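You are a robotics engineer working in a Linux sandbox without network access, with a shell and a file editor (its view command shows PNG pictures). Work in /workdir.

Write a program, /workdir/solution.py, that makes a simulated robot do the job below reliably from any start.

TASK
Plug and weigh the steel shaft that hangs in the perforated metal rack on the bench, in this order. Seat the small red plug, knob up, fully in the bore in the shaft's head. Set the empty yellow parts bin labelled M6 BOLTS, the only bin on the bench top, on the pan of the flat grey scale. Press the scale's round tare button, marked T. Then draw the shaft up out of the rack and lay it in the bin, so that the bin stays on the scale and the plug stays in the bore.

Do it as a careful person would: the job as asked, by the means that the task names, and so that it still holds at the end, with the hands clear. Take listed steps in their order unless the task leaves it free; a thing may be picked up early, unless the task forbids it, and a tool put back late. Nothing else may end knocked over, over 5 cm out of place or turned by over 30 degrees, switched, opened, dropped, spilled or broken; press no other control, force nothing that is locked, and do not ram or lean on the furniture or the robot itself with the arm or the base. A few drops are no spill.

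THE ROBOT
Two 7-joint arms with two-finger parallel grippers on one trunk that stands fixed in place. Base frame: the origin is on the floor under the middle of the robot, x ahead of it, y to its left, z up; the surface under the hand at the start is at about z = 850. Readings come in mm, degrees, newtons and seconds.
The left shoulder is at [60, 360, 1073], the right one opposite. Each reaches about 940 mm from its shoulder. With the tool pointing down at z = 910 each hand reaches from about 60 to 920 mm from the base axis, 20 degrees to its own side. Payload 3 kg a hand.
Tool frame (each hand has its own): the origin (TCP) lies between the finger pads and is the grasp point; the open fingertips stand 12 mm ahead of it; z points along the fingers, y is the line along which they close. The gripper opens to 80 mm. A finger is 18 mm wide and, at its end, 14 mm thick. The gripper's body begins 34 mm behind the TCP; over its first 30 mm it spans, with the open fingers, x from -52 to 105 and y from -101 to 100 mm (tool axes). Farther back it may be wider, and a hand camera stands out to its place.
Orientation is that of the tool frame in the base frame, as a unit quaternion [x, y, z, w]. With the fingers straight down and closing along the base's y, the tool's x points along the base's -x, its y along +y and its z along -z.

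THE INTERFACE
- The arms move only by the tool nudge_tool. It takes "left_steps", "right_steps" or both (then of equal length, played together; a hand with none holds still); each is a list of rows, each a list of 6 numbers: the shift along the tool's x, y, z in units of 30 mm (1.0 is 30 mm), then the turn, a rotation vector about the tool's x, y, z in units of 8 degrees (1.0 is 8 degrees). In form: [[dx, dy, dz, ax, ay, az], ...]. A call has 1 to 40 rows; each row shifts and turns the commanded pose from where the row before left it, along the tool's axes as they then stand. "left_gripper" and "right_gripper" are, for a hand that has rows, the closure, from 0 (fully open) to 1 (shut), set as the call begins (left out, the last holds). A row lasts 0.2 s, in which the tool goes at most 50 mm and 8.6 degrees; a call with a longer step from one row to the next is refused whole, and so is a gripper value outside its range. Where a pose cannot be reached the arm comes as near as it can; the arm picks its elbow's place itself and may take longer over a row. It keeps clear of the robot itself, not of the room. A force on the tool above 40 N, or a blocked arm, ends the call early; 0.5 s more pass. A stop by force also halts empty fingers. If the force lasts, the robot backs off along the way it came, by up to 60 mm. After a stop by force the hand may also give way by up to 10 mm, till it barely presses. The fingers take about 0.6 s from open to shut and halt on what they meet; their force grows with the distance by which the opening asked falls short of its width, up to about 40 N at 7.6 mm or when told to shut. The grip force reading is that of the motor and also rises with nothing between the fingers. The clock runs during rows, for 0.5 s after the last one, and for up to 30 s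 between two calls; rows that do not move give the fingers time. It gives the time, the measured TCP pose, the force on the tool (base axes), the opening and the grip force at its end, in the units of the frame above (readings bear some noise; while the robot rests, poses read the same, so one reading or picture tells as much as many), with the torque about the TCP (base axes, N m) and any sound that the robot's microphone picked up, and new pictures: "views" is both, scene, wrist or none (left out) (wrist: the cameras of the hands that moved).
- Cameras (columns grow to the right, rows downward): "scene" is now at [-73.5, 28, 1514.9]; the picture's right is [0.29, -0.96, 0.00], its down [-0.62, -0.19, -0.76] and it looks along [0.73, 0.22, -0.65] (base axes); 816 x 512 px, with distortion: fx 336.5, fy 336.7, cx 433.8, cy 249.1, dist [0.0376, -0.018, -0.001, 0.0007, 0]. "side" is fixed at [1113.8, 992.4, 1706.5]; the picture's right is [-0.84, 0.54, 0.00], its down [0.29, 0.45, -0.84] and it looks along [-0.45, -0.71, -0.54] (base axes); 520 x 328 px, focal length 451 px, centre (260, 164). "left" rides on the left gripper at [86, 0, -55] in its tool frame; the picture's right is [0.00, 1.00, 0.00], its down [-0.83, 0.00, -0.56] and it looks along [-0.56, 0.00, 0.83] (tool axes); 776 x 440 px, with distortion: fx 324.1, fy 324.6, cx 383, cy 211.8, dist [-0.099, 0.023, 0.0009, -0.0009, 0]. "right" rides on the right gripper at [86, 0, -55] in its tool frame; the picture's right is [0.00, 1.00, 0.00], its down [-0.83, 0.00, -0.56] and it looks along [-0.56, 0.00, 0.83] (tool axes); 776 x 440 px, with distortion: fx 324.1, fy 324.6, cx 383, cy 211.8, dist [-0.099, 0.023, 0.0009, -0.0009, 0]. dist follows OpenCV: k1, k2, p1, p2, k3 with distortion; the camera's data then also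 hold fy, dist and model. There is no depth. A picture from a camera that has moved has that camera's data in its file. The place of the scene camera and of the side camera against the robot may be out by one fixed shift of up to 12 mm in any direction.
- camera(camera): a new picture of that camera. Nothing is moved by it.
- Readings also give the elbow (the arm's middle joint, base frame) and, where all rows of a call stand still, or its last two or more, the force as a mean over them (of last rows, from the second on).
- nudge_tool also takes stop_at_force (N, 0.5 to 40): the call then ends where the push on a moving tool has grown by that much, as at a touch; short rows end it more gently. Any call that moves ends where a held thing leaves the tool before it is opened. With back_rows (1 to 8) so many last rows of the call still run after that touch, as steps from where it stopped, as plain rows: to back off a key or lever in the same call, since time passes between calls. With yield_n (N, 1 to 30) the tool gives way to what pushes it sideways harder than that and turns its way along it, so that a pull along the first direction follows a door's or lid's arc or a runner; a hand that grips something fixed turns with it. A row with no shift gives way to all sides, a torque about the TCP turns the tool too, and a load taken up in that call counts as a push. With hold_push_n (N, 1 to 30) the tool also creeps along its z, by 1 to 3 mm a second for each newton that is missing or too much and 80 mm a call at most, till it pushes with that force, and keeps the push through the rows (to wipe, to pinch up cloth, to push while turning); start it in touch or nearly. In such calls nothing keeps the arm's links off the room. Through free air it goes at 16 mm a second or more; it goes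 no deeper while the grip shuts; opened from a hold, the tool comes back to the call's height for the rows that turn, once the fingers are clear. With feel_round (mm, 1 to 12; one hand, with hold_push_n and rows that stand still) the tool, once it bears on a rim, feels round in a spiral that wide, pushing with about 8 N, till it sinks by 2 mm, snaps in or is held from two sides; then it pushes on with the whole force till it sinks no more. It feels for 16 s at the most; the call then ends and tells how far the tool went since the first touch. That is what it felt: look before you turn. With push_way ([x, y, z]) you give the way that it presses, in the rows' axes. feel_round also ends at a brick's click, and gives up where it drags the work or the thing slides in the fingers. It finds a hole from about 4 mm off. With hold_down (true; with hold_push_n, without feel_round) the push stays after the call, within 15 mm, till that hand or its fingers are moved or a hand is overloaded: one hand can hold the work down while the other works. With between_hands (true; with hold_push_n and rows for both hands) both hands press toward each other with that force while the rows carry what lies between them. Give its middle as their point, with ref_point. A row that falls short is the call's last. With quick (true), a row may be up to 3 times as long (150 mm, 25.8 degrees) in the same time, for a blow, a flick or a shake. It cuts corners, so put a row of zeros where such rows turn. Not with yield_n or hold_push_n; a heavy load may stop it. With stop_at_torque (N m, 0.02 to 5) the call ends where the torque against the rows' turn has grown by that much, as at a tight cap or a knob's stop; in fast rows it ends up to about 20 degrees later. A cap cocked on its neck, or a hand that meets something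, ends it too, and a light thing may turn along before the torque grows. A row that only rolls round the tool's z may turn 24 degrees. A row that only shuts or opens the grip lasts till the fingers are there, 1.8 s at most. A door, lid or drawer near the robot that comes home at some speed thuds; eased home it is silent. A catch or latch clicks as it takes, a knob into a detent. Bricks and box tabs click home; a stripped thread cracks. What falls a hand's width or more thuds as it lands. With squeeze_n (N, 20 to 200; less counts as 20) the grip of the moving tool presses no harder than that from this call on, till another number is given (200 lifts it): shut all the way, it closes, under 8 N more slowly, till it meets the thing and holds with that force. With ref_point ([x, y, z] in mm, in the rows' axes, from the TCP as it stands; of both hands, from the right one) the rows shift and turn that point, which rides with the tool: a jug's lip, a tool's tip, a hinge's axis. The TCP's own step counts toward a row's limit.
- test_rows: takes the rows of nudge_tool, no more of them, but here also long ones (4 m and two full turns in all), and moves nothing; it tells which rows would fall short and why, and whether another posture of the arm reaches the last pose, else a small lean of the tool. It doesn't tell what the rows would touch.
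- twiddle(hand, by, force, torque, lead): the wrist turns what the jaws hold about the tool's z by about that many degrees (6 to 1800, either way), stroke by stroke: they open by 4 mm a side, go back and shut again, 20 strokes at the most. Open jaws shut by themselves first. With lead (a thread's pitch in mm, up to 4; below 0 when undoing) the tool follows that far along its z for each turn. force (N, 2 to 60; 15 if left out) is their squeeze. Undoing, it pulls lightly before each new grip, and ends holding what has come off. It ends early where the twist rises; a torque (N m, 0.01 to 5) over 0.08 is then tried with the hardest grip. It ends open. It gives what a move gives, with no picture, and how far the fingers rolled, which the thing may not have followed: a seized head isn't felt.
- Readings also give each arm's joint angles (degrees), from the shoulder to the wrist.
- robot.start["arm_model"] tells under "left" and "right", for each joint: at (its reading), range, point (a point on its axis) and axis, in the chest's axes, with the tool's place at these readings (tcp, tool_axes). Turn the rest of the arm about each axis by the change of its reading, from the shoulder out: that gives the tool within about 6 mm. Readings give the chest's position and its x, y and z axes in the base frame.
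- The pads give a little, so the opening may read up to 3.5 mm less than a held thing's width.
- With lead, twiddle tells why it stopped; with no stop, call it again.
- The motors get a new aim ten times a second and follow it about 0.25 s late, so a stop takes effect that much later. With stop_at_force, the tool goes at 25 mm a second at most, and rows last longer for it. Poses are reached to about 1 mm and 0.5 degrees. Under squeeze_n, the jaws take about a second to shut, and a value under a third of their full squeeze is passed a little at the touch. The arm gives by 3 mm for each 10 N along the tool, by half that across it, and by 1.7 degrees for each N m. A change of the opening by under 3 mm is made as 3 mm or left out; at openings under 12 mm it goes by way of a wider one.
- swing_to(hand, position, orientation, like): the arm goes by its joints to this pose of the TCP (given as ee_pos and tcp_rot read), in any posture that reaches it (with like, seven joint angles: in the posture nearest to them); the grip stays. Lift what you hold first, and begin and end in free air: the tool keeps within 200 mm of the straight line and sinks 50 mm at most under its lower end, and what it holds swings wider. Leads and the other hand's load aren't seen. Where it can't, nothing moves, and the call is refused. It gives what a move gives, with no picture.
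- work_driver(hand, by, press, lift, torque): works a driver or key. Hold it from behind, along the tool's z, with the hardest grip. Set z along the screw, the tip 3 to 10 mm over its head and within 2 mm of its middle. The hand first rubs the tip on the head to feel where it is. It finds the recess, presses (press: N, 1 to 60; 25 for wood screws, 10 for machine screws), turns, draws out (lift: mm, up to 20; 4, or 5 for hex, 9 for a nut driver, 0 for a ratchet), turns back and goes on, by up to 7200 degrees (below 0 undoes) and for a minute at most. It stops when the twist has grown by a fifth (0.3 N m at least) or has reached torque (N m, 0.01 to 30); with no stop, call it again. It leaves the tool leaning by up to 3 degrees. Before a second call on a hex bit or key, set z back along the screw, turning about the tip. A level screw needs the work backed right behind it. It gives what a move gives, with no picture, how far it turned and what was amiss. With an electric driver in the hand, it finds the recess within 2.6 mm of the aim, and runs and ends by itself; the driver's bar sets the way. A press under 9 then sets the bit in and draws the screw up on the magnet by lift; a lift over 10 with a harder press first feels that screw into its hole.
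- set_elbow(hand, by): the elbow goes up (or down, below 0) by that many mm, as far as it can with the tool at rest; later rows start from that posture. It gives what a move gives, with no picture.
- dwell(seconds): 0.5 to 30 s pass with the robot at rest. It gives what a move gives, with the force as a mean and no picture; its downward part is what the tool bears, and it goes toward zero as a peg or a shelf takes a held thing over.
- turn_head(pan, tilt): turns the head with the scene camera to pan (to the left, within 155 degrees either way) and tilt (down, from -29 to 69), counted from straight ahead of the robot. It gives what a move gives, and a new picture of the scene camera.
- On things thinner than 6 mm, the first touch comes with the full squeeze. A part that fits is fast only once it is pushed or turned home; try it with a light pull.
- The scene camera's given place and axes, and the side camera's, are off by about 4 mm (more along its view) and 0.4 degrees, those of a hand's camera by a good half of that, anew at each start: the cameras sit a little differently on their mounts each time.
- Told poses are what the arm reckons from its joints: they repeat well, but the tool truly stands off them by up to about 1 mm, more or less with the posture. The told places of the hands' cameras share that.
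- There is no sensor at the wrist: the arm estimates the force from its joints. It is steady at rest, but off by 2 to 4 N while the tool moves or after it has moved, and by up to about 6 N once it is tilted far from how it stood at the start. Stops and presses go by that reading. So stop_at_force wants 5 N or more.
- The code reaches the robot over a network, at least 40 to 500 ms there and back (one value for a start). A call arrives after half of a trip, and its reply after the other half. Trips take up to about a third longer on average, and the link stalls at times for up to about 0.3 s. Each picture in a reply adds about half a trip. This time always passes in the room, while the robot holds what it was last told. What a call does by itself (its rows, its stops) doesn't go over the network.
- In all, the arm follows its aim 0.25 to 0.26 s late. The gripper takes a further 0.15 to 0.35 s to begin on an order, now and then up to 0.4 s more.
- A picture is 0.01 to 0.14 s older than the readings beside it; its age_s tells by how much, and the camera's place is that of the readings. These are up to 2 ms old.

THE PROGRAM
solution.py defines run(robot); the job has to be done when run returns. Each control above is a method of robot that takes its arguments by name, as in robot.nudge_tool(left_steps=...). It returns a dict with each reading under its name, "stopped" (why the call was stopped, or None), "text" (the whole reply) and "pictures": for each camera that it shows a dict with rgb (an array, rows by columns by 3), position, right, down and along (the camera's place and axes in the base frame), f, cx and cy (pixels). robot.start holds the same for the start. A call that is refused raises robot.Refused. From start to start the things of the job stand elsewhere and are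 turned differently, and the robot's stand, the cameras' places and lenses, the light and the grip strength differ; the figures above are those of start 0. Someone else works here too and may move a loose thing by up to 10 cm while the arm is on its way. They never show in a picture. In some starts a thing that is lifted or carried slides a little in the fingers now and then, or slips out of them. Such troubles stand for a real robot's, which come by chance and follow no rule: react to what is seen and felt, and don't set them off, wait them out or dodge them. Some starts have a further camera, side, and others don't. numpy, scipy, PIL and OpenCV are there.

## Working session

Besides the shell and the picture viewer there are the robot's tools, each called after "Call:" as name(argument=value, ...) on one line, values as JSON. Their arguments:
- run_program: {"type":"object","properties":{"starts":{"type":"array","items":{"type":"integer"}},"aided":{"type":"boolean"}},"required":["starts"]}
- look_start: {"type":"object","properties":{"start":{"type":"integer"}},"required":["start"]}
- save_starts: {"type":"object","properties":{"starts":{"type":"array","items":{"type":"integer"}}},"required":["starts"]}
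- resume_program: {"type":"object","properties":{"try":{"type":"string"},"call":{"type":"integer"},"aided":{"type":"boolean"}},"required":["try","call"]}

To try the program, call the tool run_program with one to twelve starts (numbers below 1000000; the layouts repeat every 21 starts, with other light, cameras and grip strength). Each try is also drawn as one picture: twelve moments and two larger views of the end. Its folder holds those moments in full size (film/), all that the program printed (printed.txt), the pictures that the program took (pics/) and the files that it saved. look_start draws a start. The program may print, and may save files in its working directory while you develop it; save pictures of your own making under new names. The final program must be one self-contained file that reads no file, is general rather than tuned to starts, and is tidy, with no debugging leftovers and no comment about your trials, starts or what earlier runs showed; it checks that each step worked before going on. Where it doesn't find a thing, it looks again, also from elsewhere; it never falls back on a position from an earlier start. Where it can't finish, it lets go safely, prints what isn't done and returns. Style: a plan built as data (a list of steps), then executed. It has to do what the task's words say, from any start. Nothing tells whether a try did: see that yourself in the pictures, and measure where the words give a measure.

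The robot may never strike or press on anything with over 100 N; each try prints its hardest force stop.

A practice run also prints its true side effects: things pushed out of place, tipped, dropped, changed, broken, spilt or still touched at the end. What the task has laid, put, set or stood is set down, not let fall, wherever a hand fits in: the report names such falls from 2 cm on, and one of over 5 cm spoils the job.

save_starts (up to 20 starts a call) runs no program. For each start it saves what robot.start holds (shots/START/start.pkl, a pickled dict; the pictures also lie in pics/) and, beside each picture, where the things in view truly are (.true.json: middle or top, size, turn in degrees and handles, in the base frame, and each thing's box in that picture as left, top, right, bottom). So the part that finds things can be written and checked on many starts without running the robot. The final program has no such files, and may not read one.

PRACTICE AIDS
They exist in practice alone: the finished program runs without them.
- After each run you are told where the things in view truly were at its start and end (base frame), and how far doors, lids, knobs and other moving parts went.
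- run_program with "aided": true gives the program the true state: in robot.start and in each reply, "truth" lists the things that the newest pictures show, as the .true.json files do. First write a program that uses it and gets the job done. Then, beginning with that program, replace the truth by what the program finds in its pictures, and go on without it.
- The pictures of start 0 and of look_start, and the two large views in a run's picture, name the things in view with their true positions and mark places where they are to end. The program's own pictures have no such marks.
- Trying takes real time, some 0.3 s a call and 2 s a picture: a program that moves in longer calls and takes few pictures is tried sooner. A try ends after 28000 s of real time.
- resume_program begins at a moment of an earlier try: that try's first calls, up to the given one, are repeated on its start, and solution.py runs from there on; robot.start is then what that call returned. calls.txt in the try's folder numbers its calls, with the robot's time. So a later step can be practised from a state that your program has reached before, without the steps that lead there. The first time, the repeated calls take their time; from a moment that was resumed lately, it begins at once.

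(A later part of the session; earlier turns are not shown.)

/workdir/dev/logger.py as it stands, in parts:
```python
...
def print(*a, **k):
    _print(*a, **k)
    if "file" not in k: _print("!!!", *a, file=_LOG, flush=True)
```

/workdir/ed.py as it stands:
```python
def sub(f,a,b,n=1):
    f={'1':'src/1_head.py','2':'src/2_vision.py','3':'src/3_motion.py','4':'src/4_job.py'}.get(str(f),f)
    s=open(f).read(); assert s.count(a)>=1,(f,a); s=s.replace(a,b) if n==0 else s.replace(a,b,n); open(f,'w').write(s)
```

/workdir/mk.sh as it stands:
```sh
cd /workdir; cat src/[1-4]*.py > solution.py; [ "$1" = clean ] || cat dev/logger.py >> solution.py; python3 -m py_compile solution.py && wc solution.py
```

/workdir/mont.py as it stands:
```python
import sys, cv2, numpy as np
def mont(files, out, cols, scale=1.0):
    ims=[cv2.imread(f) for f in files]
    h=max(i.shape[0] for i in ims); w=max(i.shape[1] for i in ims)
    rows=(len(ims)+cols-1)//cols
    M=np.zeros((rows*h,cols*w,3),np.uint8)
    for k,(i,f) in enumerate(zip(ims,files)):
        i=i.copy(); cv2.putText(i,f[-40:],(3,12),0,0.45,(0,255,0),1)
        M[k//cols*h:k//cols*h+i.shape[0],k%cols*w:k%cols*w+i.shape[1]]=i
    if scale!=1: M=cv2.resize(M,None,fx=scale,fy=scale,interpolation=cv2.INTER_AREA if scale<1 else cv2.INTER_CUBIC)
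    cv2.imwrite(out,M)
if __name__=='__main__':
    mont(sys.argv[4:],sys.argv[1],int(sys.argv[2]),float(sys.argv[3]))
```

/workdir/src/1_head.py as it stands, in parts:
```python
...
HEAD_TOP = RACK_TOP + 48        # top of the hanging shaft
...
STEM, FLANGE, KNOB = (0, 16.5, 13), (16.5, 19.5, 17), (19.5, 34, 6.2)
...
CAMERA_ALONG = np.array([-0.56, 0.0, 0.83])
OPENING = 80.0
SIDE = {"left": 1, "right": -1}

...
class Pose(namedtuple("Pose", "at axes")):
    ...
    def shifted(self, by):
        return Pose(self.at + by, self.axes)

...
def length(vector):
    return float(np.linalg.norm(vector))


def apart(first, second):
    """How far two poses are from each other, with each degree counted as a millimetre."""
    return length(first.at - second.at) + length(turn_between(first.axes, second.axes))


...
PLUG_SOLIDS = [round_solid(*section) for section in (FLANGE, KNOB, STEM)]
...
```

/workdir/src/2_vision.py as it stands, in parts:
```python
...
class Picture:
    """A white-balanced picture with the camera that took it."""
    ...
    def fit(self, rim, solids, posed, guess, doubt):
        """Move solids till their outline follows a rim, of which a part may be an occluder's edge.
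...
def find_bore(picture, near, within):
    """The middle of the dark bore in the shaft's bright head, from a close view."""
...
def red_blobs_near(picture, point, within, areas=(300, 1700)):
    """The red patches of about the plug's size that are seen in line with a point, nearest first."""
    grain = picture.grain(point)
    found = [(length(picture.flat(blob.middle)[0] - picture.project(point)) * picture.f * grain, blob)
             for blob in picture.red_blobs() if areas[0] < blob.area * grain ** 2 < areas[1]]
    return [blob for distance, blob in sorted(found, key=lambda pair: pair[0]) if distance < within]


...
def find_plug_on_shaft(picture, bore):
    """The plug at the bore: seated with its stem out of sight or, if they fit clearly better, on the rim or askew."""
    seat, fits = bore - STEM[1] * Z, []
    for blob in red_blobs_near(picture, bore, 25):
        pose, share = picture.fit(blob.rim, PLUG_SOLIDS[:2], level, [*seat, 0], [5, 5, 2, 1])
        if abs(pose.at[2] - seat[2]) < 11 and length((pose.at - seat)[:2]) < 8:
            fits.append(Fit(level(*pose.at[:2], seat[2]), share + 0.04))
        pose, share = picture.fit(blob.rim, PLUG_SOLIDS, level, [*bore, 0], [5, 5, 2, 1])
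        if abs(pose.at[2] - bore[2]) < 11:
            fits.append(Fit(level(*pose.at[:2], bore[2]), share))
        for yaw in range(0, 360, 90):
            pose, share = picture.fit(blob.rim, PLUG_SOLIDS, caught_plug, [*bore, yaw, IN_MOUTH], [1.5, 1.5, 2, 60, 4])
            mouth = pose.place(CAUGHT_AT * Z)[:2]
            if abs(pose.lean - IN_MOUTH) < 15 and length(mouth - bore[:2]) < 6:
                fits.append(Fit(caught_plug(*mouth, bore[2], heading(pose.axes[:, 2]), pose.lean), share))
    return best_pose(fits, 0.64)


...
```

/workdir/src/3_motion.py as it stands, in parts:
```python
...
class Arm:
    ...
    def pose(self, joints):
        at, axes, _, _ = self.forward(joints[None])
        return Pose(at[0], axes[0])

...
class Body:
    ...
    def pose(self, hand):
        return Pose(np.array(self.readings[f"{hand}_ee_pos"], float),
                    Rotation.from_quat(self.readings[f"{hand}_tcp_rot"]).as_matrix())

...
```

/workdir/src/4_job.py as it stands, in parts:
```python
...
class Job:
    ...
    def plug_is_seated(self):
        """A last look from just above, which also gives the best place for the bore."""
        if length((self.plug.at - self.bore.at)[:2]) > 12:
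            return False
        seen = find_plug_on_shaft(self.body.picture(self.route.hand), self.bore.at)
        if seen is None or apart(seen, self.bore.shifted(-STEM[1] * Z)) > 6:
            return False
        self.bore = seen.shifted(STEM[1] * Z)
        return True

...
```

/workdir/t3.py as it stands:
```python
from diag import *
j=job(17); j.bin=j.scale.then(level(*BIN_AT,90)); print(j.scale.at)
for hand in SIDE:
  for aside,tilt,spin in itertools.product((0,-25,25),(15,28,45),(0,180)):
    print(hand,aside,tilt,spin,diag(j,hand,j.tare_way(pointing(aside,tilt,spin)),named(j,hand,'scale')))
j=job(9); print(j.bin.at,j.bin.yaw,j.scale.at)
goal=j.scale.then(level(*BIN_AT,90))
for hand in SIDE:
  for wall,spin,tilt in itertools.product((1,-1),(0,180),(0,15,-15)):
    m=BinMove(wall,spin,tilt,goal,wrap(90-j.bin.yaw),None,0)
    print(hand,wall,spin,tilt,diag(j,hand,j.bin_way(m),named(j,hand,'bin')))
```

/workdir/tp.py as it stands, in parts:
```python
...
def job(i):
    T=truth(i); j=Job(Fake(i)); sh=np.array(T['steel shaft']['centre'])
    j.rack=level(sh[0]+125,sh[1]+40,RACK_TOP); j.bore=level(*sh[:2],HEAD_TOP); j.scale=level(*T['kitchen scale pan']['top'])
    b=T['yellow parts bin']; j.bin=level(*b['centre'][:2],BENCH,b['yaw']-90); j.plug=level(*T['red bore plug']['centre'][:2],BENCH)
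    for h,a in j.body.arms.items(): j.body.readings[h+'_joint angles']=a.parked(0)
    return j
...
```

Call:
run_program(starts=[2000,2001,2002,2003,2004,2005,2006,2007,2008,2009,2010,2011])

```text
start 2000: the program ran to its end; ended at 261 s after 138 calls; force stops 0; side effects: none; picture: runs/040_start2000/film.png
truly, at the start (base frame, mm): red bore plug middle [418.0, -255.0, 867.0], turned -40.0 degrees; shaft bore at A4 top [600.0, 82.0, 999.0], turned -90.0 degrees; yellow parts bin middle [418.0, 252.0, 893.0], turned -150.0 degrees; kitchen scale pan top [423.0, -130.0, 868.0], turned -90.0 degrees; kitchen scale tare button middle [319.0, -185.0, 869.0], slid to -0.0 (shut 0.0, open 2.0); steel shaft middle [600.0, 82.0, 948.0], turned -16.0 degrees; clamp wedge bolt middle [770.0, 440.0, 1138.0], slid to 0.0 (shut 0.0, open 72.0); red sealing clamp middle [841.0, 550.0, 1232.0], turned to 100.0 degrees (shut 0.0, open 100.0)
truly, at the end (base frame, mm): red bore plug middle [422.0, -33.0, 899.0], turned 6.0 degrees; shaft bore at A4 top [423.0, -74.0, 895.0], turned -1.0 degrees; yellow parts bin middle [433.0, -129.0, 911.0], turned -179.0 degrees; kitchen scale pan top [423.0, -130.0, 868.0], turned -90.0 degrees; kitchen scale tare button middle [319.0, -185.0, 869.0], slid to -0.0 (shut 0.0, open 2.0); steel shaft middle [423.0, -125.0, 889.0], turned 10.0 degrees
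truly, parts that move: kitchen scale tare button slides from 0 (shut) to 2 (open) mm: -0 at the start, -0 to 1.6 on the way, -0 at the end; clamp wedge bolt slides from 0 (shut) to 72 (open) mm: 0 at the start, 0 to 0 on the way, 0 at the end; red sealing clamp turns from 0 (shut) to 100 (open) degrees: 100 at the start, 100 to 100 on the way, 100 at the end; right bench drawer slides from 0 (shut) to 340 (open) mm: 0 at the start, 0 to 0 on the way, 0 at the end; leak tester start button slides from 0 (shut) to 4 (open) mm: -0 at the start, -0 to -0 on the way, -0 at the end; left bench drawer slides from 0 (shut) to 340 (open) mm: 0 at the start, 0 to 0 on the way, 0 at the end
seat the plug in the shaft's bore: the plug is not in the hand
Done.

start 2001: the program ran to its end; ended at 459 s after 247 calls; force stops 0; side effects: none; picture: runs/040_start2001/film.png
truly, at the start (base frame, mm): red bore plug middle [561.0, -355.0, 867.0], turned -44.0 degrees; shaft bore at A4 top [800.0, 182.0, 999.0], turned -90.0 degrees; yellow parts bin middle [575.0, 433.0, 893.0], turned 103.0 degrees; kitchen scale pan top [623.0, -30.0, 868.0], turned -90.0 degrees; kitchen scale tare button middle [519.0, -85.0, 869.0], slid to -0.0 (shut 0.0, open 2.0); steel shaft middle [800.0, 182.0, 948.0], turned -16.0 degrees; kitchen scale middle [605.0, -30.0, 859.0], turned -90.0 degrees
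truly, at the end (base frame, mm): red bore plug middle [627.0, 64.0, 899.0], turned 2.0 degrees; shaft bore at A4 top [627.0, 23.0, 895.0], turned -5.0 degrees; yellow parts bin middle [631.0, -36.0, 911.0], turned 180.0 degrees; kitchen scale pan top [623.0, -30.0, 868.0], turned -90.0 degrees; kitchen scale tare button middle [519.0, -85.0, 869.0], slid to -0.0 (shut 0.0, open 2.0); steel shaft middle [626.0, -28.0, 890.0], turned 3.0 degrees
truly, parts that move: kitchen scale tare button slides from 0 (shut) to 2 (open) mm: -0 at the start, -0 to 1.7 on the way, -0 at the end; clamp wedge bolt slides from 0 (shut) to 72 (open) mm: 0 at the start, 0 to 0 on the way, 0 at the end; right bench drawer slides from 0 (shut) to 340 (open) mm: 0 at the start, 0 to 0 on the way, 0 at the end; leak tester start button slides from 0 (shut) to 4 (open) mm: -0 at the start, -0 to -0 on the way, -0 at the end; leak tester power switch turns from 0 (shut) to 90 (open) degrees: 0 at the start, 0 to 0 on the way, 0 at the end; left bench drawer slides from 0 (shut) to 340 (open) mm: 0 at the start, 0 to 0 on the way, 0 at the end
seat the plug in the shaft's bore: the plug is not in the hand
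seat the plug in the shaft's bore: the plug is not in the hand
seat the plug in the shaft's bore: no arm can take the plug
seat the plug in the shaft's bore: no arm can take the plug
seat the plug in the shaft's bore: no arm can take the plug
seat the plug in the shaft's bore: no arm can take the plug
seat the plug in the shaft's bore: no arm can take the plug
seat the plug in the shaft's bore: no arm can take the plug
seat the plug in the shaft's bore: the fingers met something on their way down to the plug
seat the plug in the shaft's bore: no arm can take the plug
Done.

start 2002: the program ran to its end; ended at 275 s after 142 calls; force stops 0; side effects: none; picture: runs/040_start2002/film.png
truly, at the start (base frame, mm): red bore plug middle [768.0, -379.0, 867.0], turned 122.0 degrees; shaft bore at A4 top [900.0, 182.0, 999.0], turned -90.0 degrees; yellow parts bin middle [716.0, 215.0, 893.0], turned -19.0 degrees; kitchen scale pan top [723.0, -30.0, 868.0], turned -90.0 degrees; kitchen scale tare button middle [619.0, -85.0, 869.0], slid to -0.0 (shut 0.0, open 2.0); steel shaft middle [900.0, 182.0, 948.0], turned -16.0 degrees; kitchen scale middle [705.0, -30.0, 859.0], turned -90.0 degrees
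truly, at the end (base frame, mm): red bore plug middle [722.0, 65.0, 899.0], turned -175.0 degrees; shaft bore at A4 top [723.0, 25.0, 895.0], turned -4.0 degrees; yellow parts bin middle [736.0, -32.0, 911.0], turned -180.0 degrees; kitchen scale pan top [723.0, -30.0, 868.0], turned -90.0 degrees; kitchen scale tare button middle [619.0, -85.0, 869.0], slid to -0.0 (shut 0.0, open 2.0); steel shaft middle [723.0, -26.0, 890.0], turned 4.0 degrees
truly, parts that move: kitchen scale tare button slides from 0 (shut) to 2 (open) mm: -0 at the start, -0 to 1.7 on the way, -0 at the end; clamp wedge bolt slides from 0 (shut) to 72 (open) mm: 0 at the start, 0 to 0 on the way, 0 at the end; right bench drawer slides from 0 (shut) to 340 (open) mm: 0 at the start, 0 to 0 on the way, 0 at the end; left bench drawer slides from 0 (shut) to 340 (open) mm: 0 at the start, 0 to 0 on the way, 0 at the end; leak tester start button slides from 0 (shut) to 4 (open) mm: -0 at the start, -0 to -0 on the way, -0 at the end
Done.

start 2003: the program ran to its end; ended at 232 s after 106 calls; force stops 0; side effects: none; picture: runs/040_start2003/film.png
truly, at the start (base frame, mm): red bore plug middle [506.0, -214.0, 867.0], turned -104.0 degrees; shaft bore at A4 top [800.0, 282.0, 999.0], turned -90.0 degrees; yellow parts bin middle [609.0, 309.0, 893.0], turned -152.0 degrees; kitchen scale pan top [623.0, 70.0, 868.0], turned -90.0 degrees; kitchen scale tare button middle [519.0, 15.0, 869.0], slid to -0.0 (shut 0.0, open 2.0); steel shaft middle [800.0, 282.0, 948.0], turned -16.0 degrees; kitchen scale middle [605.0, 70.0, 859.0], turned -90.0 degrees
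truly, at the end (base frame, mm): red bore plug middle [627.0, 163.0, 899.0], turned -37.0 degrees; shaft bore at A4 top [626.0, 123.0, 895.0], turned -12.0 degrees; yellow parts bin middle [636.0, 67.0, 911.0], turned -180.0 degrees; kitchen scale pan top [623.0, 70.0, 868.0], turned -90.0 degrees; kitchen scale tare button middle [519.0, 15.0, 869.0], slid to -0.0 (shut 0.0, open 2.0); steel shaft middle [626.0, 72.0, 890.0], turned 1.0 degrees
truly, parts that move: kitchen scale tare button slides from 0 (shut) to 2 (open) mm: -0 at the start, -0 to 1.7 on the way, -0 at the end; clamp wedge bolt slides from 0 (shut) to 72 (open) mm: 0 at the start, 0 to 0 on the way, 0 at the end; right bench drawer slides from 0 (shut) to 340 (open) mm: 0 at the start, 0 to 0 on the way, 0 at the end
Done.

start 2004: the program ran to its end; ended at 204 s after 110 calls; force stops 0; side effects: none; picture: runs/040_start2004/film.png
truly, at the start (base frame, mm): red bore plug middle [335.0, -274.0, 867.0], turned 65.0 degrees; shaft bore at A4 top [550.0, 232.0, 999.0], turned -90.0 degrees; yellow parts bin middle [357.0, 329.0, 893.0], turned -163.0 degrees; kitchen scale pan top [373.0, 20.0, 868.0], turned -90.0 degrees; kitchen scale tare button middle [269.0, -35.0, 869.0], slid to -0.0 (shut 0.0, open 2.0); steel shaft middle [550.0, 232.0, 948.0], turned -16.0 degrees; clamp wedge bolt middle [720.0, 590.0, 1138.0], slid to 0.0 (shut 0.0, open 72.0)
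truly, at the end (base frame, mm): red bore plug middle [372.0, 117.0, 899.0], turned 178.0 degrees; shaft bore at A4 top [372.0, 77.0, 895.0], turned -2.0 degrees; yellow parts bin middle [384.0, 25.0, 911.0], turned 180.0 degrees; kitchen scale pan top [373.0, 20.0, 868.0], turned -90.0 degrees; kitchen scale tare button middle [269.0, -35.0, 869.0], slid to -0.0 (shut 0.0, open 2.0); steel shaft middle [372.0, 26.0, 889.0], turned 9.0 degrees
truly, parts that move: kitchen scale tare button slides from 0 (shut) to 2 (open) mm: -0 at the start, -0 to 1.7 on the way, -0 at the end; clamp wedge bolt slides from 0 (shut) to 72 (open) mm: 0 at the start, 0 to 0 on the way, 0 at the end; right bench drawer slides from 0 (shut) to 340 (open) mm: 0 at the start, 0 to 0 on the way, 0 at the end; left bench drawer slides from 0 (shut) to 340 (open) mm: 0 at the start, 0 to 0 on the way, 0 at the end
Done.

start 2005: the program ran to its end; ended at 263 s after 134 calls; force stops 1, the hardest at 44 N; side effects: none; picture: runs/040_start2005/film.png
truly, at the start (base frame, mm): red bore plug middle [445.0, -156.0, 867.0], turned -141.0 degrees; shaft bore at A4 top [750.0, 232.0, 999.0], turned -90.0 degrees; yellow parts bin middle [572.0, 331.0, 893.0], turned 180.0 degrees; kitchen scale pan top [573.0, 20.0, 868.0], turned -90.0 degrees; kitchen scale tare button middle [469.0, -35.0, 869.0], slid to -0.0 (shut 0.0, open 2.0); steel shaft middle [750.0, 232.0, 948.0], turned -16.0 degrees; kitchen scale middle [555.0, 20.0, 859.0], turned -90.0 degrees
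truly, at the end (base frame, mm): red bore plug middle [575.0, 115.0, 899.0], turned -29.0 degrees; shaft bore at A4 top [575.0, 75.0, 895.0], turned -1.0 degrees; yellow parts bin middle [580.0, 17.0, 911.0], turned -180.0 degrees; kitchen scale pan top [573.0, 20.0, 868.0], turned -90.0 degrees; kitchen scale tare button middle [469.0, -35.0, 869.0], slid to -0.0 (shut 0.0, open 2.0); steel shaft middle [576.0, 24.0, 889.0], turned 10.0 degrees
truly, parts that move: kitchen scale tare button slides from 0 (shut) to 2 (open) mm: -0 at the start, -0 to 1.6 on the way, -0 at the end; clamp wedge bolt slides from 0 (shut) to 72 (open) mm: 0 at the start, 0 to 0 on the way, 0 at the end; right bench drawer slides from 0 (shut) to 340 (open) mm: 0 at the start, 0 to 0 on the way, 0 at the end; left bench drawer slides from 0 (shut) to 340 (open) mm: 0 at the start, 0 to 0 on the way, 0 at the end
seat the plug in the shaft's bore: the plug is not in the hand
lay the shaft in the bin: the shaft is not held right
Done.

start 2006: the program ran to its end; ended at 553 s after 352 calls; force stops 0; side effects: none; picture: runs/040_start2006/film.png
truly, at the start (base frame, mm): red bore plug middle [641.0, -707.0, 867.0], turned -22.0 degrees; shaft bore at A4 top [750.0, -168.0, 999.0], turned -90.0 degrees; yellow parts bin middle [575.0, 42.0, 893.0], turned -169.0 degrees; kitchen scale pan top [573.0, -380.0, 868.0], turned -90.0 degrees; kitchen scale tare button middle [469.0, -435.0, 869.0], slid to -0.0 (shut 0.0, open 2.0); steel shaft middle [750.0, -168.0, 948.0], turned -16.0 degrees; kitchen scale middle [555.0, -380.0, 859.0], turned -90.0 degrees; clamp wedge bolt middle [920.0, 190.0, 1138.0], slid to 0.0 (shut 0.0, open 72.0)
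truly, at the end (base frame, mm): red bore plug middle [572.0, -471.0, 899.0], turned -59.0 degrees; shaft bore at A4 top [573.0, -431.0, 895.0], turned -180.0 degrees; yellow parts bin middle [578.0, -371.0, 911.0], turned 1.0 degrees; kitchen scale pan top [573.0, -380.0, 868.0], turned -90.0 degrees; kitchen scale tare button middle [469.0, -435.0, 869.0], slid to -0.0 (shut 0.0, open 2.0); steel shaft middle [573.0, -380.0, 890.0], turned -154.0 degrees
truly, parts that move: kitchen scale tare button slides from 0 (shut) to 2 (open) mm: -0 at the start, -0 to 1.7 on the way, -0 at the end; clamp wedge bolt slides from 0 (shut) to 72 (open) mm: 0 at the start, 0 to 0 on the way, 0 at the end; right bench drawer slides from 0 (shut) to 340 (open) mm: 0 at the start, 0 to 0 on the way, 0 at the end; leak tester start button slides from 0 (shut) to 4 (open) mm: -0 at the start, -0 to -0 on the way, -0 at the end; leak tester power switch turns from 0 (shut) to 90 (open) degrees: 0 at the start, 0 to 0 on the way, 0 at the end; left bench drawer slides from 0 (shut) to 340 (open) mm: 0 at the start, 0 to 0 on the way, 0 at the end
seat the plug in the shaft's bore: the plug is not where it was
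seat the plug in the shaft's bore: the plug is not where it was
seat the plug in the shaft's bore: the plug is not where it was
seat the plug in the shaft's bore: the plug is not where it was
seat the plug in the shaft's bore: the plug is not where it was
seat the plug in the shaft's bore: the plug is not where it was
seat the plug in the shaft's bore: the plug is not where it was
seat the plug in the shaft's bore: the plug is not where it was
Done.

start 2007: the program ran to its end; ended at 223 s after 124 calls; force stops 0; side effects: none; picture: runs/040_start2007/film.png
truly, at the start (base frame, mm): red bore plug middle [648.0, -243.0, 867.0], turned 110.0 degrees; shaft bore at A4 top [750.0, 332.0, 999.0], turned -90.0 degrees; yellow parts bin middle [538.0, 532.0, 893.0], turned -47.0 degrees; kitchen scale pan top [573.0, 120.0, 868.0], turned -90.0 degrees; kitchen scale tare button middle [469.0, 65.0, 869.0], slid to -0.0 (shut 0.0, open 2.0); steel shaft middle [750.0, 332.0, 948.0], turned -16.0 degrees; kitchen scale middle [555.0, 120.0, 859.0], turned -90.0 degrees
truly, at the end (base frame, mm): red bore plug middle [570.0, 28.0, 899.0], turned 4.0 degrees; shaft bore at A4 top [571.0, 68.0, 895.0], turned -178.0 degrees; yellow parts bin middle [580.0, 126.0, 911.0], turned 1.0 degrees; kitchen scale pan top [573.0, 120.0, 868.0], turned -90.0 degrees; kitchen scale tare button middle [469.0, 65.0, 869.0], slid to -0.0 (shut 0.0, open 2.0); steel shaft middle [572.0, 119.0, 890.0], turned -28.0 degrees
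truly, parts that move: kitchen scale tare button slides from 0 (shut) to 2 (open) mm: -0 at the start, -0 to 1.6 on the way, -0 at the end; clamp wedge bolt slides from 0 (shut) to 72 (open) mm: 0 at the start, 0 to 0 on the way, 0 at the end; right bench drawer slides from 0 (shut) to 340 (open) mm: 0 at the start, 0 to 0 on the way, 0 at the end; leak tester start button slides from 0 (shut) to 4 (open) mm: -0 at the start, -0 to -0 on the way, -0 at the end; left bench drawer slides from 0 (shut) to 340 (open) mm: 0 at the start, 0 to 0 on the way, 0 at the end; leak tester power switch turns from 0 (shut) to 90 (open) degrees: 0 at the start, 0 to 0 on the way, 0 at the end
set the bin on the scale: the bin is not in the hand
Done.

start 2008: the program ran to its end; ended at 221 s after 113 calls; force stops 0; side effects: none; picture: runs/040_start2008/film.png
truly, at the start (base frame, mm): red bore plug middle [581.0, -452.0, 867.0], turned 100.0 degrees; shaft bore at A4 top [750.0, -68.0, 999.0], turned -90.0 degrees; yellow parts bin middle [565.0, -41.0, 893.0], turned 3.0 degrees; kitchen scale pan top [573.0, -280.0, 868.0], turned -90.0 degrees; kitchen scale tare button middle [469.0, -335.0, 869.0], slid to -0.0 (shut 0.0, open 2.0); steel shaft middle [750.0, -68.0, 948.0], turned -16.0 degrees; kitchen scale middle [555.0, -280.0, 859.0], turned -90.0 degrees
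truly, at the end (base frame, mm): red bore plug middle [572.0, -375.0, 899.0], turned 141.0 degrees; shaft bore at A4 top [572.0, -334.0, 895.0], turned -179.0 degrees; yellow parts bin middle [581.0, -276.0, 911.0], turned 1.0 degrees; kitchen scale pan top [573.0, -280.0, 868.0], turned -90.0 degrees; kitchen scale tare button middle [469.0, -335.0, 869.0], slid to -0.0 (shut 0.0, open 2.0); steel shaft middle [571.0, -283.0, 890.0], turned -153.0 degrees
truly, parts that move: kitchen scale tare button slides from 0 (shut) to 2 (open) mm: -0 at the start, -0 to 1.6 on the way, -0 at the end; clamp wedge bolt slides from 0 (shut) to 72 (open) mm: 0 at the start, 0 to 0 on the way, 0 at the end; right bench drawer slides from 0 (shut) to 340 (open) mm: 0 at the start, 0 to 0 on the way, 0 at the end
Done.

start 2009: the program ran to its end; ended at 318 s after 157 calls; force stops 0; side effects: none; picture: runs/040_start2009/film.png
truly, at the start (base frame, mm): red bore plug middle [575.0, -367.0, 867.0], turned 157.0 degrees; shaft bore at A4 top [750.0, 82.0, 999.0], turned -90.0 degrees; yellow parts bin middle [523.0, 196.0, 893.0], turned 55.0 degrees; kitchen scale pan top [573.0, -130.0, 868.0], turned -90.0 degrees; kitchen scale tare button middle [469.0, -185.0, 869.0], slid to -0.0 (shut 0.0, open 2.0); steel shaft middle [750.0, 82.0, 948.0], turned -16.0 degrees; kitchen scale middle [555.0, -130.0, 859.0], turned -90.0 degrees
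truly, at the end (base frame, mm): red bore plug middle [584.0, -223.0, 899.0], turned -168.0 degrees; shaft bore at A4 top [584.0, -182.0, 895.0], turned 179.0 degrees; yellow parts bin middle [587.0, -128.0, 911.0], turned 0.0 degrees; kitchen scale pan top [573.0, -130.0, 868.0], turned -90.0 degrees; kitchen scale tare button middle [469.0, -185.0, 869.0], slid to -0.0 (shut 0.0, open 2.0); steel shaft middle [583.0, -132.0, 889.0], turned -170.0 degrees
truly, parts that move: kitchen scale tare button slides from 0 (shut) to 2 (open) mm: -0 at the start, -0 to 1.6 on the way, -0 at the end; clamp wedge bolt slides from 0 (shut) to 72 (open) mm: 0 at the start, 0 to 0 on the way, 0 at the end; right bench drawer slides from 0 (shut) to 340 (open) mm: 0 at the start, 0 to 0 on the way, 0 at the end; left bench drawer slides from 0 (shut) to 340 (open) mm: 0 at the start, 0 to 0 on the way, 0 at the end
seat the plug in the shaft's bore: the plug is not in the hand
seat the plug in the shaft's bore: no arm can take the plug
seat the plug in the shaft's bore: no arm can take the plug
Done.

start 2010: the program ran to its end; ended at 165 s after 96 calls; force stops 0; side effects: none; picture: runs/040_start2010/film.png
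truly, at the start (base frame, mm): red bore plug middle [378.0, -870.0, 867.0], turned -86.0 degrees; shaft bore at A4 top [550.0, -368.0, 999.0], turned -90.0 degrees; yellow parts bin middle [381.0, -145.0, 893.0], turned -170.0 degrees; kitchen scale pan top [373.0, -580.0, 868.0], turned -90.0 degrees; kitchen scale tare button middle [269.0, -635.0, 869.0], slid to -0.0 (shut 0.0, open 2.0); steel shaft middle [550.0, -368.0, 948.0], turned -16.0 degrees; clamp wedge bolt middle [720.0, -10.0, 1138.0], slid to 0.0 (shut 0.0, open 72.0); red sealing clamp middle [791.0, 100.0, 1232.0], turned to 100.0 degrees (shut 0.0, open 100.0); leak tester start button middle [510.0, 128.0, 886.0], slid to -0.0 (shut 0.0, open 4.0); leak tester power switch middle [507.0, 177.0, 879.0], turned to 0.0 degrees (shut 0.0, open 90.0)
truly, at the end (base frame, mm): red bore plug middle [367.0, -494.0, 900.0], turned 12.0 degrees; shaft bore at A4 top [367.0, -535.0, 895.0], turned -3.0 degrees; yellow parts bin middle [380.0, -587.0, 911.0], turned -180.0 degrees; kitchen scale pan top [373.0, -580.0, 868.0], turned -90.0 degrees; kitchen scale tare button middle [269.0, -635.0, 869.0], slid to -0.0 (shut 0.0, open 2.0); steel shaft middle [366.0, -586.0, 889.0], turned 8.0 degrees
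truly, parts that move: kitchen scale tare button slides from 0 (shut) to 2 (open) mm: -0 at the start, -0 to 1.7 on the way, -0 at the end; clamp wedge bolt slides from 0 (shut) to 72 (open) mm: 0 at the start, 0 to 0 on the way, 0 at the end; red sealing clamp turns from 0 (shut) to 100 (open) degrees: 100 at the start, 100 to 100 on the way, 100 at the end; leak tester start button slides from 0 (shut) to 4 (open) mm: -0 at the start, -0 to -0 on the way, -0 at the end; leak tester power switch turns from 0 (shut) to 90 (open) degrees: 0 at the start, 0 to 0 on the way, 0 at the end; right bench drawer slides from 0 (shut) to 340 (open) mm: 0 at the start, 0 to 0 on the way, 0 at the end; left bench drawer slides from 0 (shut) to 340 (open) mm: 0 at the start, 0 to 0 on the way, 0 at the end
Done.

start 2011: the program ran to its end; ended at 182 s after 101 calls; force stops 0; side effects: none; picture: runs/040_start2011/film.png
truly, at the start (base frame, mm): red bore plug middle [523.0, -723.0, 867.0], turned -149.0 degrees; shaft bore at A4 top [750.0, -168.0, 999.0], turned -90.0 degrees; yellow parts bin middle [533.0, -90.0, 893.0], turned 46.0 degrees; kitchen scale pan top [573.0, -380.0, 868.0], turned -90.0 degrees; kitchen scale tare button middle [469.0, -435.0, 869.0], slid to -0.0 (shut 0.0, open 2.0); steel shaft middle [750.0, -168.0, 948.0], turned -16.0 degrees
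truly, at the end (base frame, mm): red bore plug middle [573.0, -471.0, 899.0], turned -173.0 degrees; shaft bore at A4 top [573.0, -430.0, 895.0], turned -179.0 degrees; yellow parts bin middle [586.0, -374.0, 911.0], turned 1.0 degrees; kitchen scale pan top [573.0, -380.0, 868.0], turned -90.0 degrees; kitchen scale tare button middle [469.0, -435.0, 869.0], slid to -0.0 (shut 0.0, open 2.0); steel shaft middle [572.0, -379.0, 890.0], turned -153.0 degrees
truly, parts that move: kitchen scale tare button slides from 0 (shut) to 2 (open) mm: -0 at the start, -0 to 1.7 on the way, -0 at the end; clamp wedge bolt slides from 0 (shut) to 72 (open) mm: 0 at the start, 0 to 0 on the way, 0 at the end; right bench drawer slides from 0 (shut) to 340 (open) mm: 0 at the start, 0 to 0 on the way, 0 at the end
Done.
```

```bash
cd /workdir && sed -n 1,75p runs/040_start2006/calls.txt | cut -c1-130; ls runs/040_start2006/pics | grep png | head -30 | tr '\n' ' '
```

```text
1 3.1 s swing_to
2 5.0 s swing_to
3 6.1 s turn_head
4 11.1 s swing_to
5 11.1 s camera
6 13.9 s swing_to
7 14.0 s camera
8 17.7 s swing_to
9 17.8 s camera
10 24.2 s swing_to
11 24.3 s test_rows
12 25.4 s nudge_tool
13 25.5 s camera
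14 27.0 s nudge_tool
15 28.8 s swing_to
16 28.9 s test_rows
17 30.1 s nudge_tool
18 30.2 s camera
19 31.3 s nudge_tool
20 31.4 s camera
21 32.6 s nudge_tool
22 34.6 s nudge_tool
23 37.2 s nudge_tool
24 41.6 s nudge_tool
25 42.5 s nudge_tool
26 42.6 s camera
27 44.4 s nudge_tool
28 47.0 s nudge_tool
29 49.2 s nudge_tool
30 52.2 s nudge_tool
31 54.1 s nudge_tool
32 56.5 s nudge_tool
33 57.5 s nudge_tool
34 58.6 s nudge_tool
35 58.7 s camera
36 60.9 s swing_to
37 61.0 s camera
38 67.3 s swing_to
39 68.4 s turn_head
40 71.6 s swing_to
41 71.7 s camera
42 75.9 s swing_to
43 78.4 s swing_to
44 78.5 s camera
45 81.3 s swing_to
46 84.2 s swing_to
47 84.3 s camera
48 88.7 s swing_to
49 88.8 s camera
50 91.0 s swing_to
51 91.1 s camera
52 92.5 s swing_to
53 92.6 s camera
54 95.1 s swing_to
55 96.8 s swing_to
56 99.1 s swing_to
57 99.2 s camera
58 101.9 s swing_to
59 105.0 s swing_to
60 105.1 s camera
61 107.8 s swing_to
62 111.0 s swing_to
63 111.0 s camera
64 113.7 s swing_to
65 115.9 s swing_to
66 118.0 s swing_to
67 118.1 s camera
68 122.1 s swing_to
69 122.2 s test_rows
70 123.4 s nudge_tool
71 123.5 s camera
72 124.9 s nudge_tool
73 126.8 s swing_to
74 126.9 s test_rows
75 128.1 s nudge_tool
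000_left.png 000_right.png 000_scene.png 000_side.png 003_scene.png 005_right.png 008_right.png 011_right.png 016_right.png 022_right.png 024_right.png 032_right.png 043_right.png 045_right.png 048_scene.png 050_right.png 054_left.png 058_right.png 061_right.png 063_right.png 065_right.png 070_left.png 074_right.png 078_left.png 083_right.png 088_right.png 093_right.png 099_right.png 105_right.png 109_scene.png 
```

```bash
cd /workdir && cd runs/040_start2006/pics && python3 /workdir/mont.py /workdir/v/m.png 3 0.6 016_right.png 024_right.png 032_right.png 043_right.png 045_right.png 050_right.png 083_right.png 088_right.png 093_right.png
```

```text
(no output)
```

View /workdir/v/m.png

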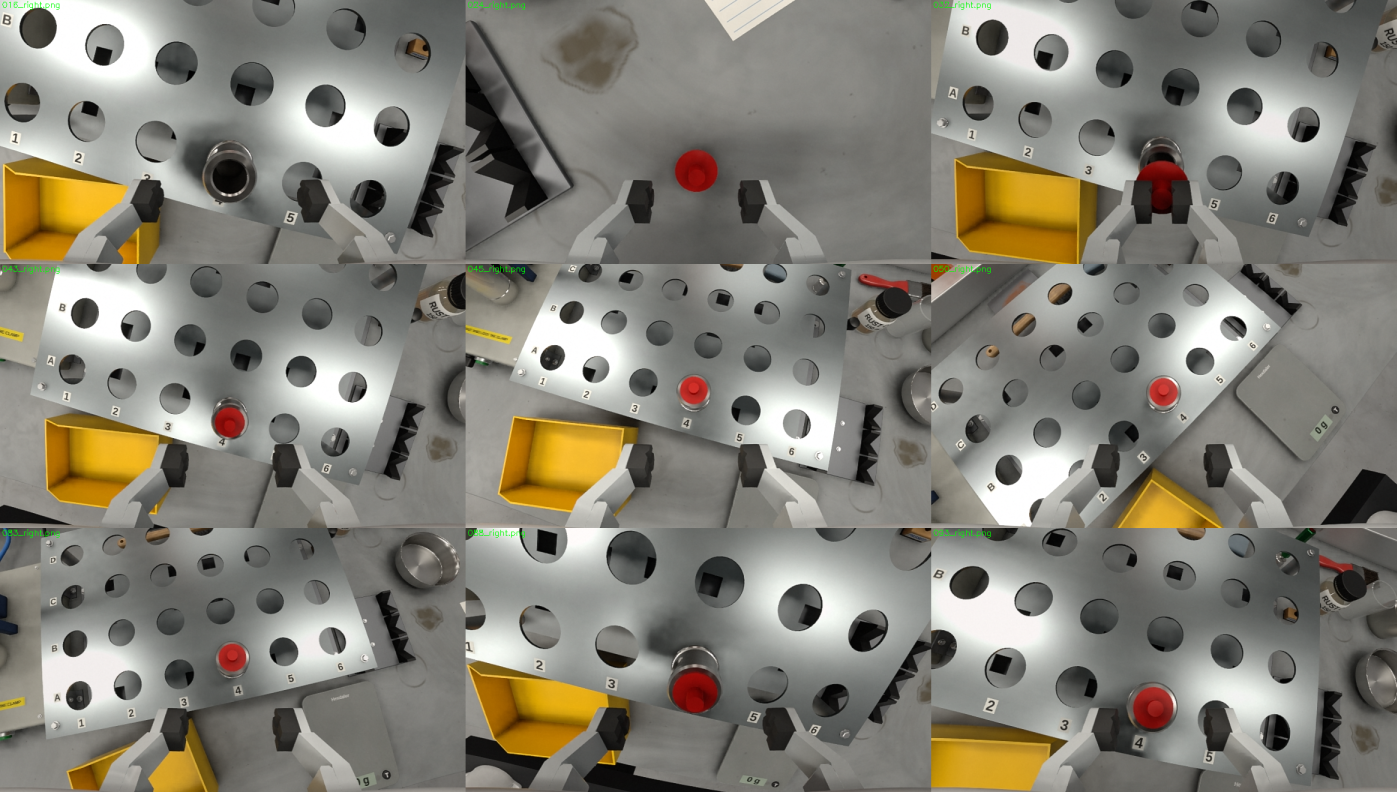

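```bash
cd /workdir && cat > /tmp/t5.py <<'E'
import sys,cv2,numpy as np,json,glob,time,re,os
sys.path.insert(0,'/workdir')
from tp import *
import tp
from PIL import Image
def load(f):
    d=json.load(open(f[:-4]+'.json')); d['rgb']=np.array(Image.open(f).convert('RGB')); return Picture(d)
d='runs/040_start2006/pics/'
true=job(11).bore.at
b1=find_bore(load(d+'005_right.png'),true,150).at; bore=find_bore(load(d+'016_right.png'),true,30).at; print(true,b1,bore)
for f in sorted(glob.glob(d+'*t.png'))[:40]:
    p=load(f)
    if length(p.pose.at-bore)<300:
        for blob in red_blobs_near(p,bore,25)[:1]:
            se=p.fit(blob.rim,PLUG_SOLIDS[:2],level,[*(bore-STEM[1]*Z),0],[5,5,2,1])
            st=p.fit(blob.rim,PLUG_SOLIDS,level,[*bore,0],[5,5,2,1])
            r=find_plug_on_shaft(p,bore)
            print(f[-13:],round(length(p.pose.at-bore)),'seat %.2f'%se.share,(se.pose.at-bore).round(1),'stand %.2f'%st.share,(st.pose.at-bore).round(1),'->',r and ((r.at-bore).round(1),round(r.lean)))
E
python3 /tmp/t5.py
```

```text
[ 750. -168. 1038.] [ 751.1 -169.1 1038. ] [ 752.9 -168.2 1038. ]
032_right.png 173 seat 0.28 [-5.3 -2.1  5.9] stand 0.40 [-1.8 -1.2 22. ] -> None
043_right.png 212 seat 0.93 [ -4.3  -1.1 -28.1] stand 0.41 [ -1.5  -1.5 -11.1] -> (array([-5.2, -7.6, -2.5]), 27)
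045_right.png 229 seat 0.92 [ -1.9  -0.4 -27.7] stand 0.42 [-3.4 -0.8 -8.5] -> (array([ 3.6,  4.4, -2.1]), 31)
050_right.png 226 seat 0.91 [ -2.2  -2.  -27.7] stand 0.44 [-3.1 -1.2 -8.8] -> None
058_right.png 227 seat 0.91 [ -2.6   0.8 -27.9] stand 0.42 [-1.9 -1.1 -8.7] -> None
083_right.png 227 seat 0.92 [ -1.7  -1.2 -27.7] stand 0.42 [-2.9 -0.9 -8.9] -> (array([ 5.8, -0.9, -2.1]), 32)
088_right.png 138 seat 0.93 [ -6.9  -2.2 -27.6] stand 0.68 [ -6.1  -2.  -26.2] -> None
093_right.png 158 seat 0.94 [ -1.6  -2.1 -28.3] stand 0.90 [ -1.5  -2.  -27.2] -> (array([-1.5, -9.4, -2.5]), 27)
099_right.png 144 seat 0.94 [ -4.5  -1.5 -27.9] stand 0.84 [ -3.9  -1.3 -26. ] -> None
105_right.png 154 seat 0.94 [ -5.1  -7.2 -29. ] stand 0.76 [ -5.1  -7.3 -28.7] -> None
112_right.png 227 seat 0.92 [ -2.   -1.5 -27.7] stand 0.42 [-3.3 -1.3 -8.9] -> (array([ 5.5, -1.3, -2.1]), 32)
117_right.png 139 seat 0.93 [ -7.2  -2.  -27.6] stand 0.29 [  5.    0.5 -10.7] -> None
122_right.png 158 seat 0.93 [ -1.4  -2.1 -28. ] stand 0.90 [ -1.4  -2.  -26.8] -> (array([-0.8, -9.4, -2.5]), 27)
128_right.png 144 seat 0.93 [ -4.5  -1.5 -28. ] stand 0.82 [ -3.9  -1.3 -26. ] -> None
133_right.png 157 seat 0.92 [ -4.6  -5.8 -28.7] stand 0.85 [ -4.5  -5.7 -28. ] -> None
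140_right.png 227 seat 0.92 [ -2.   -1.2 -27.7] stand 0.42 [-3.5 -1.4 -8.8] -> (array([ 5.5, -0.9, -2.1]), 32)
145_right.png 138 seat 0.94 [ -7.3  -2.5 -27.9] stand 0.30 [  5.   -0.1 -10.8] -> None
150_right.png 158 seat 0.93 [ -1.4  -2.1 -28.2] stand 0.90 [ -1.3  -2.  -27. ] -> (array([-1.1, -9.4, -2.5]), 27)
156_right.png 145 seat 0.94 [ -4.6  -1.  -27.7] stand 0.83 [ -4.   -0.8 -25.8] -> None
161_right.png 159 seat 0.95 [ -4.8  -4.9 -28.5] stand 0.91 [ -4.5  -4.7 -27.3] -> None
167_right.png 227 seat 0.92 [ -1.7  -1.  -27.7] stand 0.42 [-3.  -0.8 -8.9] -> (array([ 5.8, -0.6, -2.1]), 32)
171_right.png 137 seat 0.91 [ -6.8  -1.9 -27.3] stand 0.67 [ -6.3  -1.8 -26.2] -> (array([ -6.8,  -1.9, -16.5]), 0)
177_right.png 158 seat 0.93 [ -1.4  -2.  -28. ] stand 0.90 [ -1.3  -1.8 -26.8] -> (array([-1.7, -9.4, -2.4]), 27)
182_right.png 147 seat 0.96 [ -2.1  -0.4 -27.4] stand 0.89 [ -1.8  -0.4 -25.9] -> (array([ -2.1,  -0.4, -16.5]), 0)
188_right.png 157 seat 0.84 [ -2.4  -6.6 -29.4] stand 0.78 [ -2.4  -6.6 -29. ] -> None
```

```bash
cd /workdir && cat > /tmp/e.py <<'E'
from ed import sub
sub(2,"if abs(pose.at[2] - seat[2]) < 11 and length","if abs(pose.at[2] - seat[2]) < HEIGHT_DOUBT and length")
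sub(2,"if abs(pose.at[2] - bore[2]) < 11:","if abs(pose.at[2] - bore[2]) < HEIGHT_DOUBT:")
sub(1,'''OPENING = 80.0
''','''HEIGHT_DOUBT = 18.0                             # of a height told by a thing's size in one picture
OPENING = 80.0
''')
sub(4,"if seen is None or apart(seen, self.bore.shifted(-STEM[1] * Z)) > 6:","if seen is None or seen.at[2] > HEAD_TOP - STEM[1] + 1:")
E
PYTHONPATH=. python3 /tmp/e.py; python3 /tmp/t5.py | cut -c1-14,95-; python3 /tmp/t3.py all;  python3 /tmp/t3.py odd | cut -c1-150 | grep -v "start[05] "
```

```text
[ 750. -168. 1
032_right.png 
043_right.png 3,  -1.1, -16.5]), 0)
045_right.png  -0.4, -16.5]), 0)
050_right.png  -2. , -16.5]), 0)
058_right.png   0.8, -16.5]), 0)
083_right.png  -1.2, -16.5]), 0)
088_right.png 9,  -2.2, -16.5]), 0)
093_right.png 6,  -2.1, -16.5]), 0)
099_right.png 5,  -1.5, -16.5]), 0)
105_right.png 
112_right.png  -1.5, -16.5]), 0)
117_right.png 2,  -2. , -16.5]), 0)
122_right.png 4,  -2.1, -16.5]), 0)
128_right.png 5,  -1.5, -16.5]), 0)
133_right.png 6,  -5.8, -16.5]), 0)
140_right.png  -1.2, -16.5]), 0)
145_right.png 3,  -2.5, -16.5]), 0)
150_right.png 4,  -2.1, -16.5]), 0)
156_right.png 6,  -1. , -16.5]), 0)
161_right.png 8,  -4.9, -16.5]), 0)
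167_right.png  -1. , -16.5]), 0)
171_right.png 8,  -1.9, -16.5]), 0)
177_right.png 4,  -2. , -16.5]), 0)
182_right.png 1,  -0.4, -16.5]), 0)
188_right.png 4,  -6.6, -16.5]), 0)
035_start70 072_left.png 220 -> (array([ -0.8,  -0.2, -16.5]), 0, 0) [(1.0, 0, 1022), (0.97, 22, 1035), (0.93, 0, 1038)]
40
036_start1001 046_left.png 230 -> (array([-8. ,  3.2,  0. ]), 0, 0) [(0.89, 0, 1038), (0.86, 32, 1036)]
036_start1001 057_left.png 231 -> (array([-4.5, -6.3, -2.3]), 30, 98) [(0.85, 30, 1036), (0.81, 0, 1022), (0.8, 0, 1038)]
036_start1001 072_left.png 230 -> (array([ 1.4,  0.7, -1.8]), 35, 162) [(0.93, 35, 1036), (0.91, 0, 1022), (0.91, 0, 1038)]
036_start1001 082_left.png 225 -> (array([ 2.5,  0.7, -1.7]), 35, 170) [(0.83, 35, 1036), (0.82, 0, 1022), (0.79, 0, 1038)]
036_start1001 087_left.png 230 -> (array([ 1.1,  1. , -1.7]), 36, 162) [(0.92, 36, 1036), (0.9, 0, 1038)]
036_start1001 097_right.png 230 -> (array([-2.3, -1.7, -2.6]), 25, 118) [(0.92, 25, 1035), (0.92, 0, 1022), (0.89, 0, 1038)]
037_start6 049_left.png 230 -> (array([ 1.5,  3.5, -1.9]), 33, -162) [(0.92, 33, 1036), (0.9, 0, 1022), (0.74, 0, 1038)]
037_start6 054_left.png 148 -> (array([ 3.3,  1.9, -1.4]), 39, -163) [(0.78, 39, 1037), (0.43, 0, 1022), (0.25, 0, 1038)]
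037_start6 060_left.png 150 -> (array([ 1.5,  2.6, -1.6]), 37, -163) [(0.77, 37, 1036), (0.49, 0, 1022), (0.3, 0, 1038)]
037_start6 066_left.png 230 -> (array([ 1.2,  3.7, -2. ]), 33, -161) [(0.92, 33, 1036), (0.9, 0, 1022), (0.74, 0, 1038)]
037_start6 071_left.png 148 -> (array([ 3.2,  1.7, -1.4]), 39, -162) [(0.76, 39, 1037), (0.44, 0, 1022), (0.25, 0, 1038)]
037_start6 077_left.png 150 -> (array([ 2.2,  2.7, -1.5]), 38, -162) [(0.76, 38, 1037), (0.47, 0, 1022), (0.29, 0, 1038)]
037_start10 052_left.png 231 -> (array([-2.3, -2.7, -2.1]), 31, 76) [(0.97, 31, 1036), (0.96, 0, 1022), (0.9, 0, 1038)]
037_start10 057_left.png 147 -> (array([ 0.5, -3.6, -2.2]), 30, 86) [(0.83, 30, 1036), (0.58, 0, 1022), (0.52, 0, 1038)]
037_start10 063_left.png 152 -> (array([ 0.4, -3.5, -1.9]), 34, 76) [(0.89, 34, 1036), (0.66, 0, 1022), (0.61, 0, 1038)]
037_start10 066_left.png 271 -> (array([-0.7, -3.5, -2.2]), 30, 76) [(0.96, 30, 1036), (0.89, 0, 1022), (0.82, 0, 1038)]
037_start10 071_left.png 148 -> (array([ 0.3, -3.6, -2.2]), 30, 86) [(0.85, 30, 1036), (0.61, 0, 1022), (0.56, 0, 1038)]
037_start10 077_left.png 151 -> (array([-0.1, -3.5, -2.3]), 29, 74) [(0.69, 29, 1036), (0.61, 0, 1022), (0.5, 0, 1038)]
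037_start2 068_left.png 231 -> (array([-2.1, -1.9, -2.5]), 26, -1) [(0.95, 26, 1035), (0.84, 0, 1022), (0.8, 0, 1038)]
037_start2 076_right.png 147 -> (array([-0.8,  0.5, -2.4]), 28, -6) [(0.92, 28, 1036), (0.73, 0, 1022), (0.63, 0, 1038)]
037_start2 082_right.png 152 -> (array([-1. ,  0.8, -2. ]), 33, -9) [(0.96, 33, 1036), (0.87, 0, 1022), (0.82, 0, 1038)]
037_start2 084_right.png 168 -> (array([-0.5,  0.9, -2.2]), 31, -12) [(0.96, 31, 1036), (0.91, 0, 1022), (0.86, 0, 1038)]
037_start2 113_left.png 192 -> None []
037_start2 117_left.png 175 -> None []
037_start3 048_left.png 231 -> (array([-9.1, -1.2, -1.6]), 37, 13) [(0.88, 37, 1036), (0.52, 0, 1022), (0.48, 0, 1038)]
037_start3 053_left.png 148 -> (array([-10.7,  -1.6,  -1.6]), 37, 13) [(0.79, 37, 1036), (0.37, 0, 1022), (0.28, 0, 1038)]
037_start3 055_left.png 147 -> (array([-10.5,  -2.1,  -1.6]), 37, 14) [(0.75, 37, 1036), (0.34, 0, 1022), (0.29, 0, 1038)]
037_start3 058_left.png 148 -> (array([-10.9,  -2.2,  -1.5]), 37, 15) [(0.77, 37, 1036), (0.36, 0, 1022), (0.3, 0, 1038)]
037_start3 071_left.png 150 -> (array([7.8, 0.4, 0. ]), 0, 0) [(0.78, 0, 1038), (0.31, 36, 1036)]
037_start3 074_left.png 248 -> (array([13.6,  0.4,  0. ]), 0, 0) [(0.86, 0, 1038)]
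037_start8 050_left.png 231 -> (array([-2.1, -4.8, -1.6]), 37, 75) [(0.94, 37, 1036), (0.6, 0, 1022), (0.53, 0, 1038)]
037_start8 055_left.png 148 -> (array([-5.9, -0.4, -1.6]), 37, 43) [(0.94, 37, 1036), (0.61, 0, 1038)]
037_start8 058_left.png 271 -> (array([-1.6, -4.3, -1.7]), 35, 72) [(0.95, 35, 1036), (0.8, 0, 1022), (0.74, 0, 1038)]
037_start8 062_left.png 148 -> (array([-0.1, -4.8, -1.8]), 35, 76) [(0.8, 35, 1036), (0.58, 0, 1022), (0.54, 0, 1038)]
037_start8 068_left.png 152 -> (array([-1.4, -4.8, -1.8]), 34, 71) [(0.88, 34, 1036), (0.64, 0, 1022), (0.55, 0, 1038)]
037_start8 071_left.png 270 -> (array([-1.5, -4.4, -1.7]), 36, 73) [(0.95, 36, 1036), (0.78, 0, 1022), (0.74, 0, 1038)]
```

```bash
cd /workdir && sh mk.sh
```

```text
 1604  9650 80263 solution.py
```

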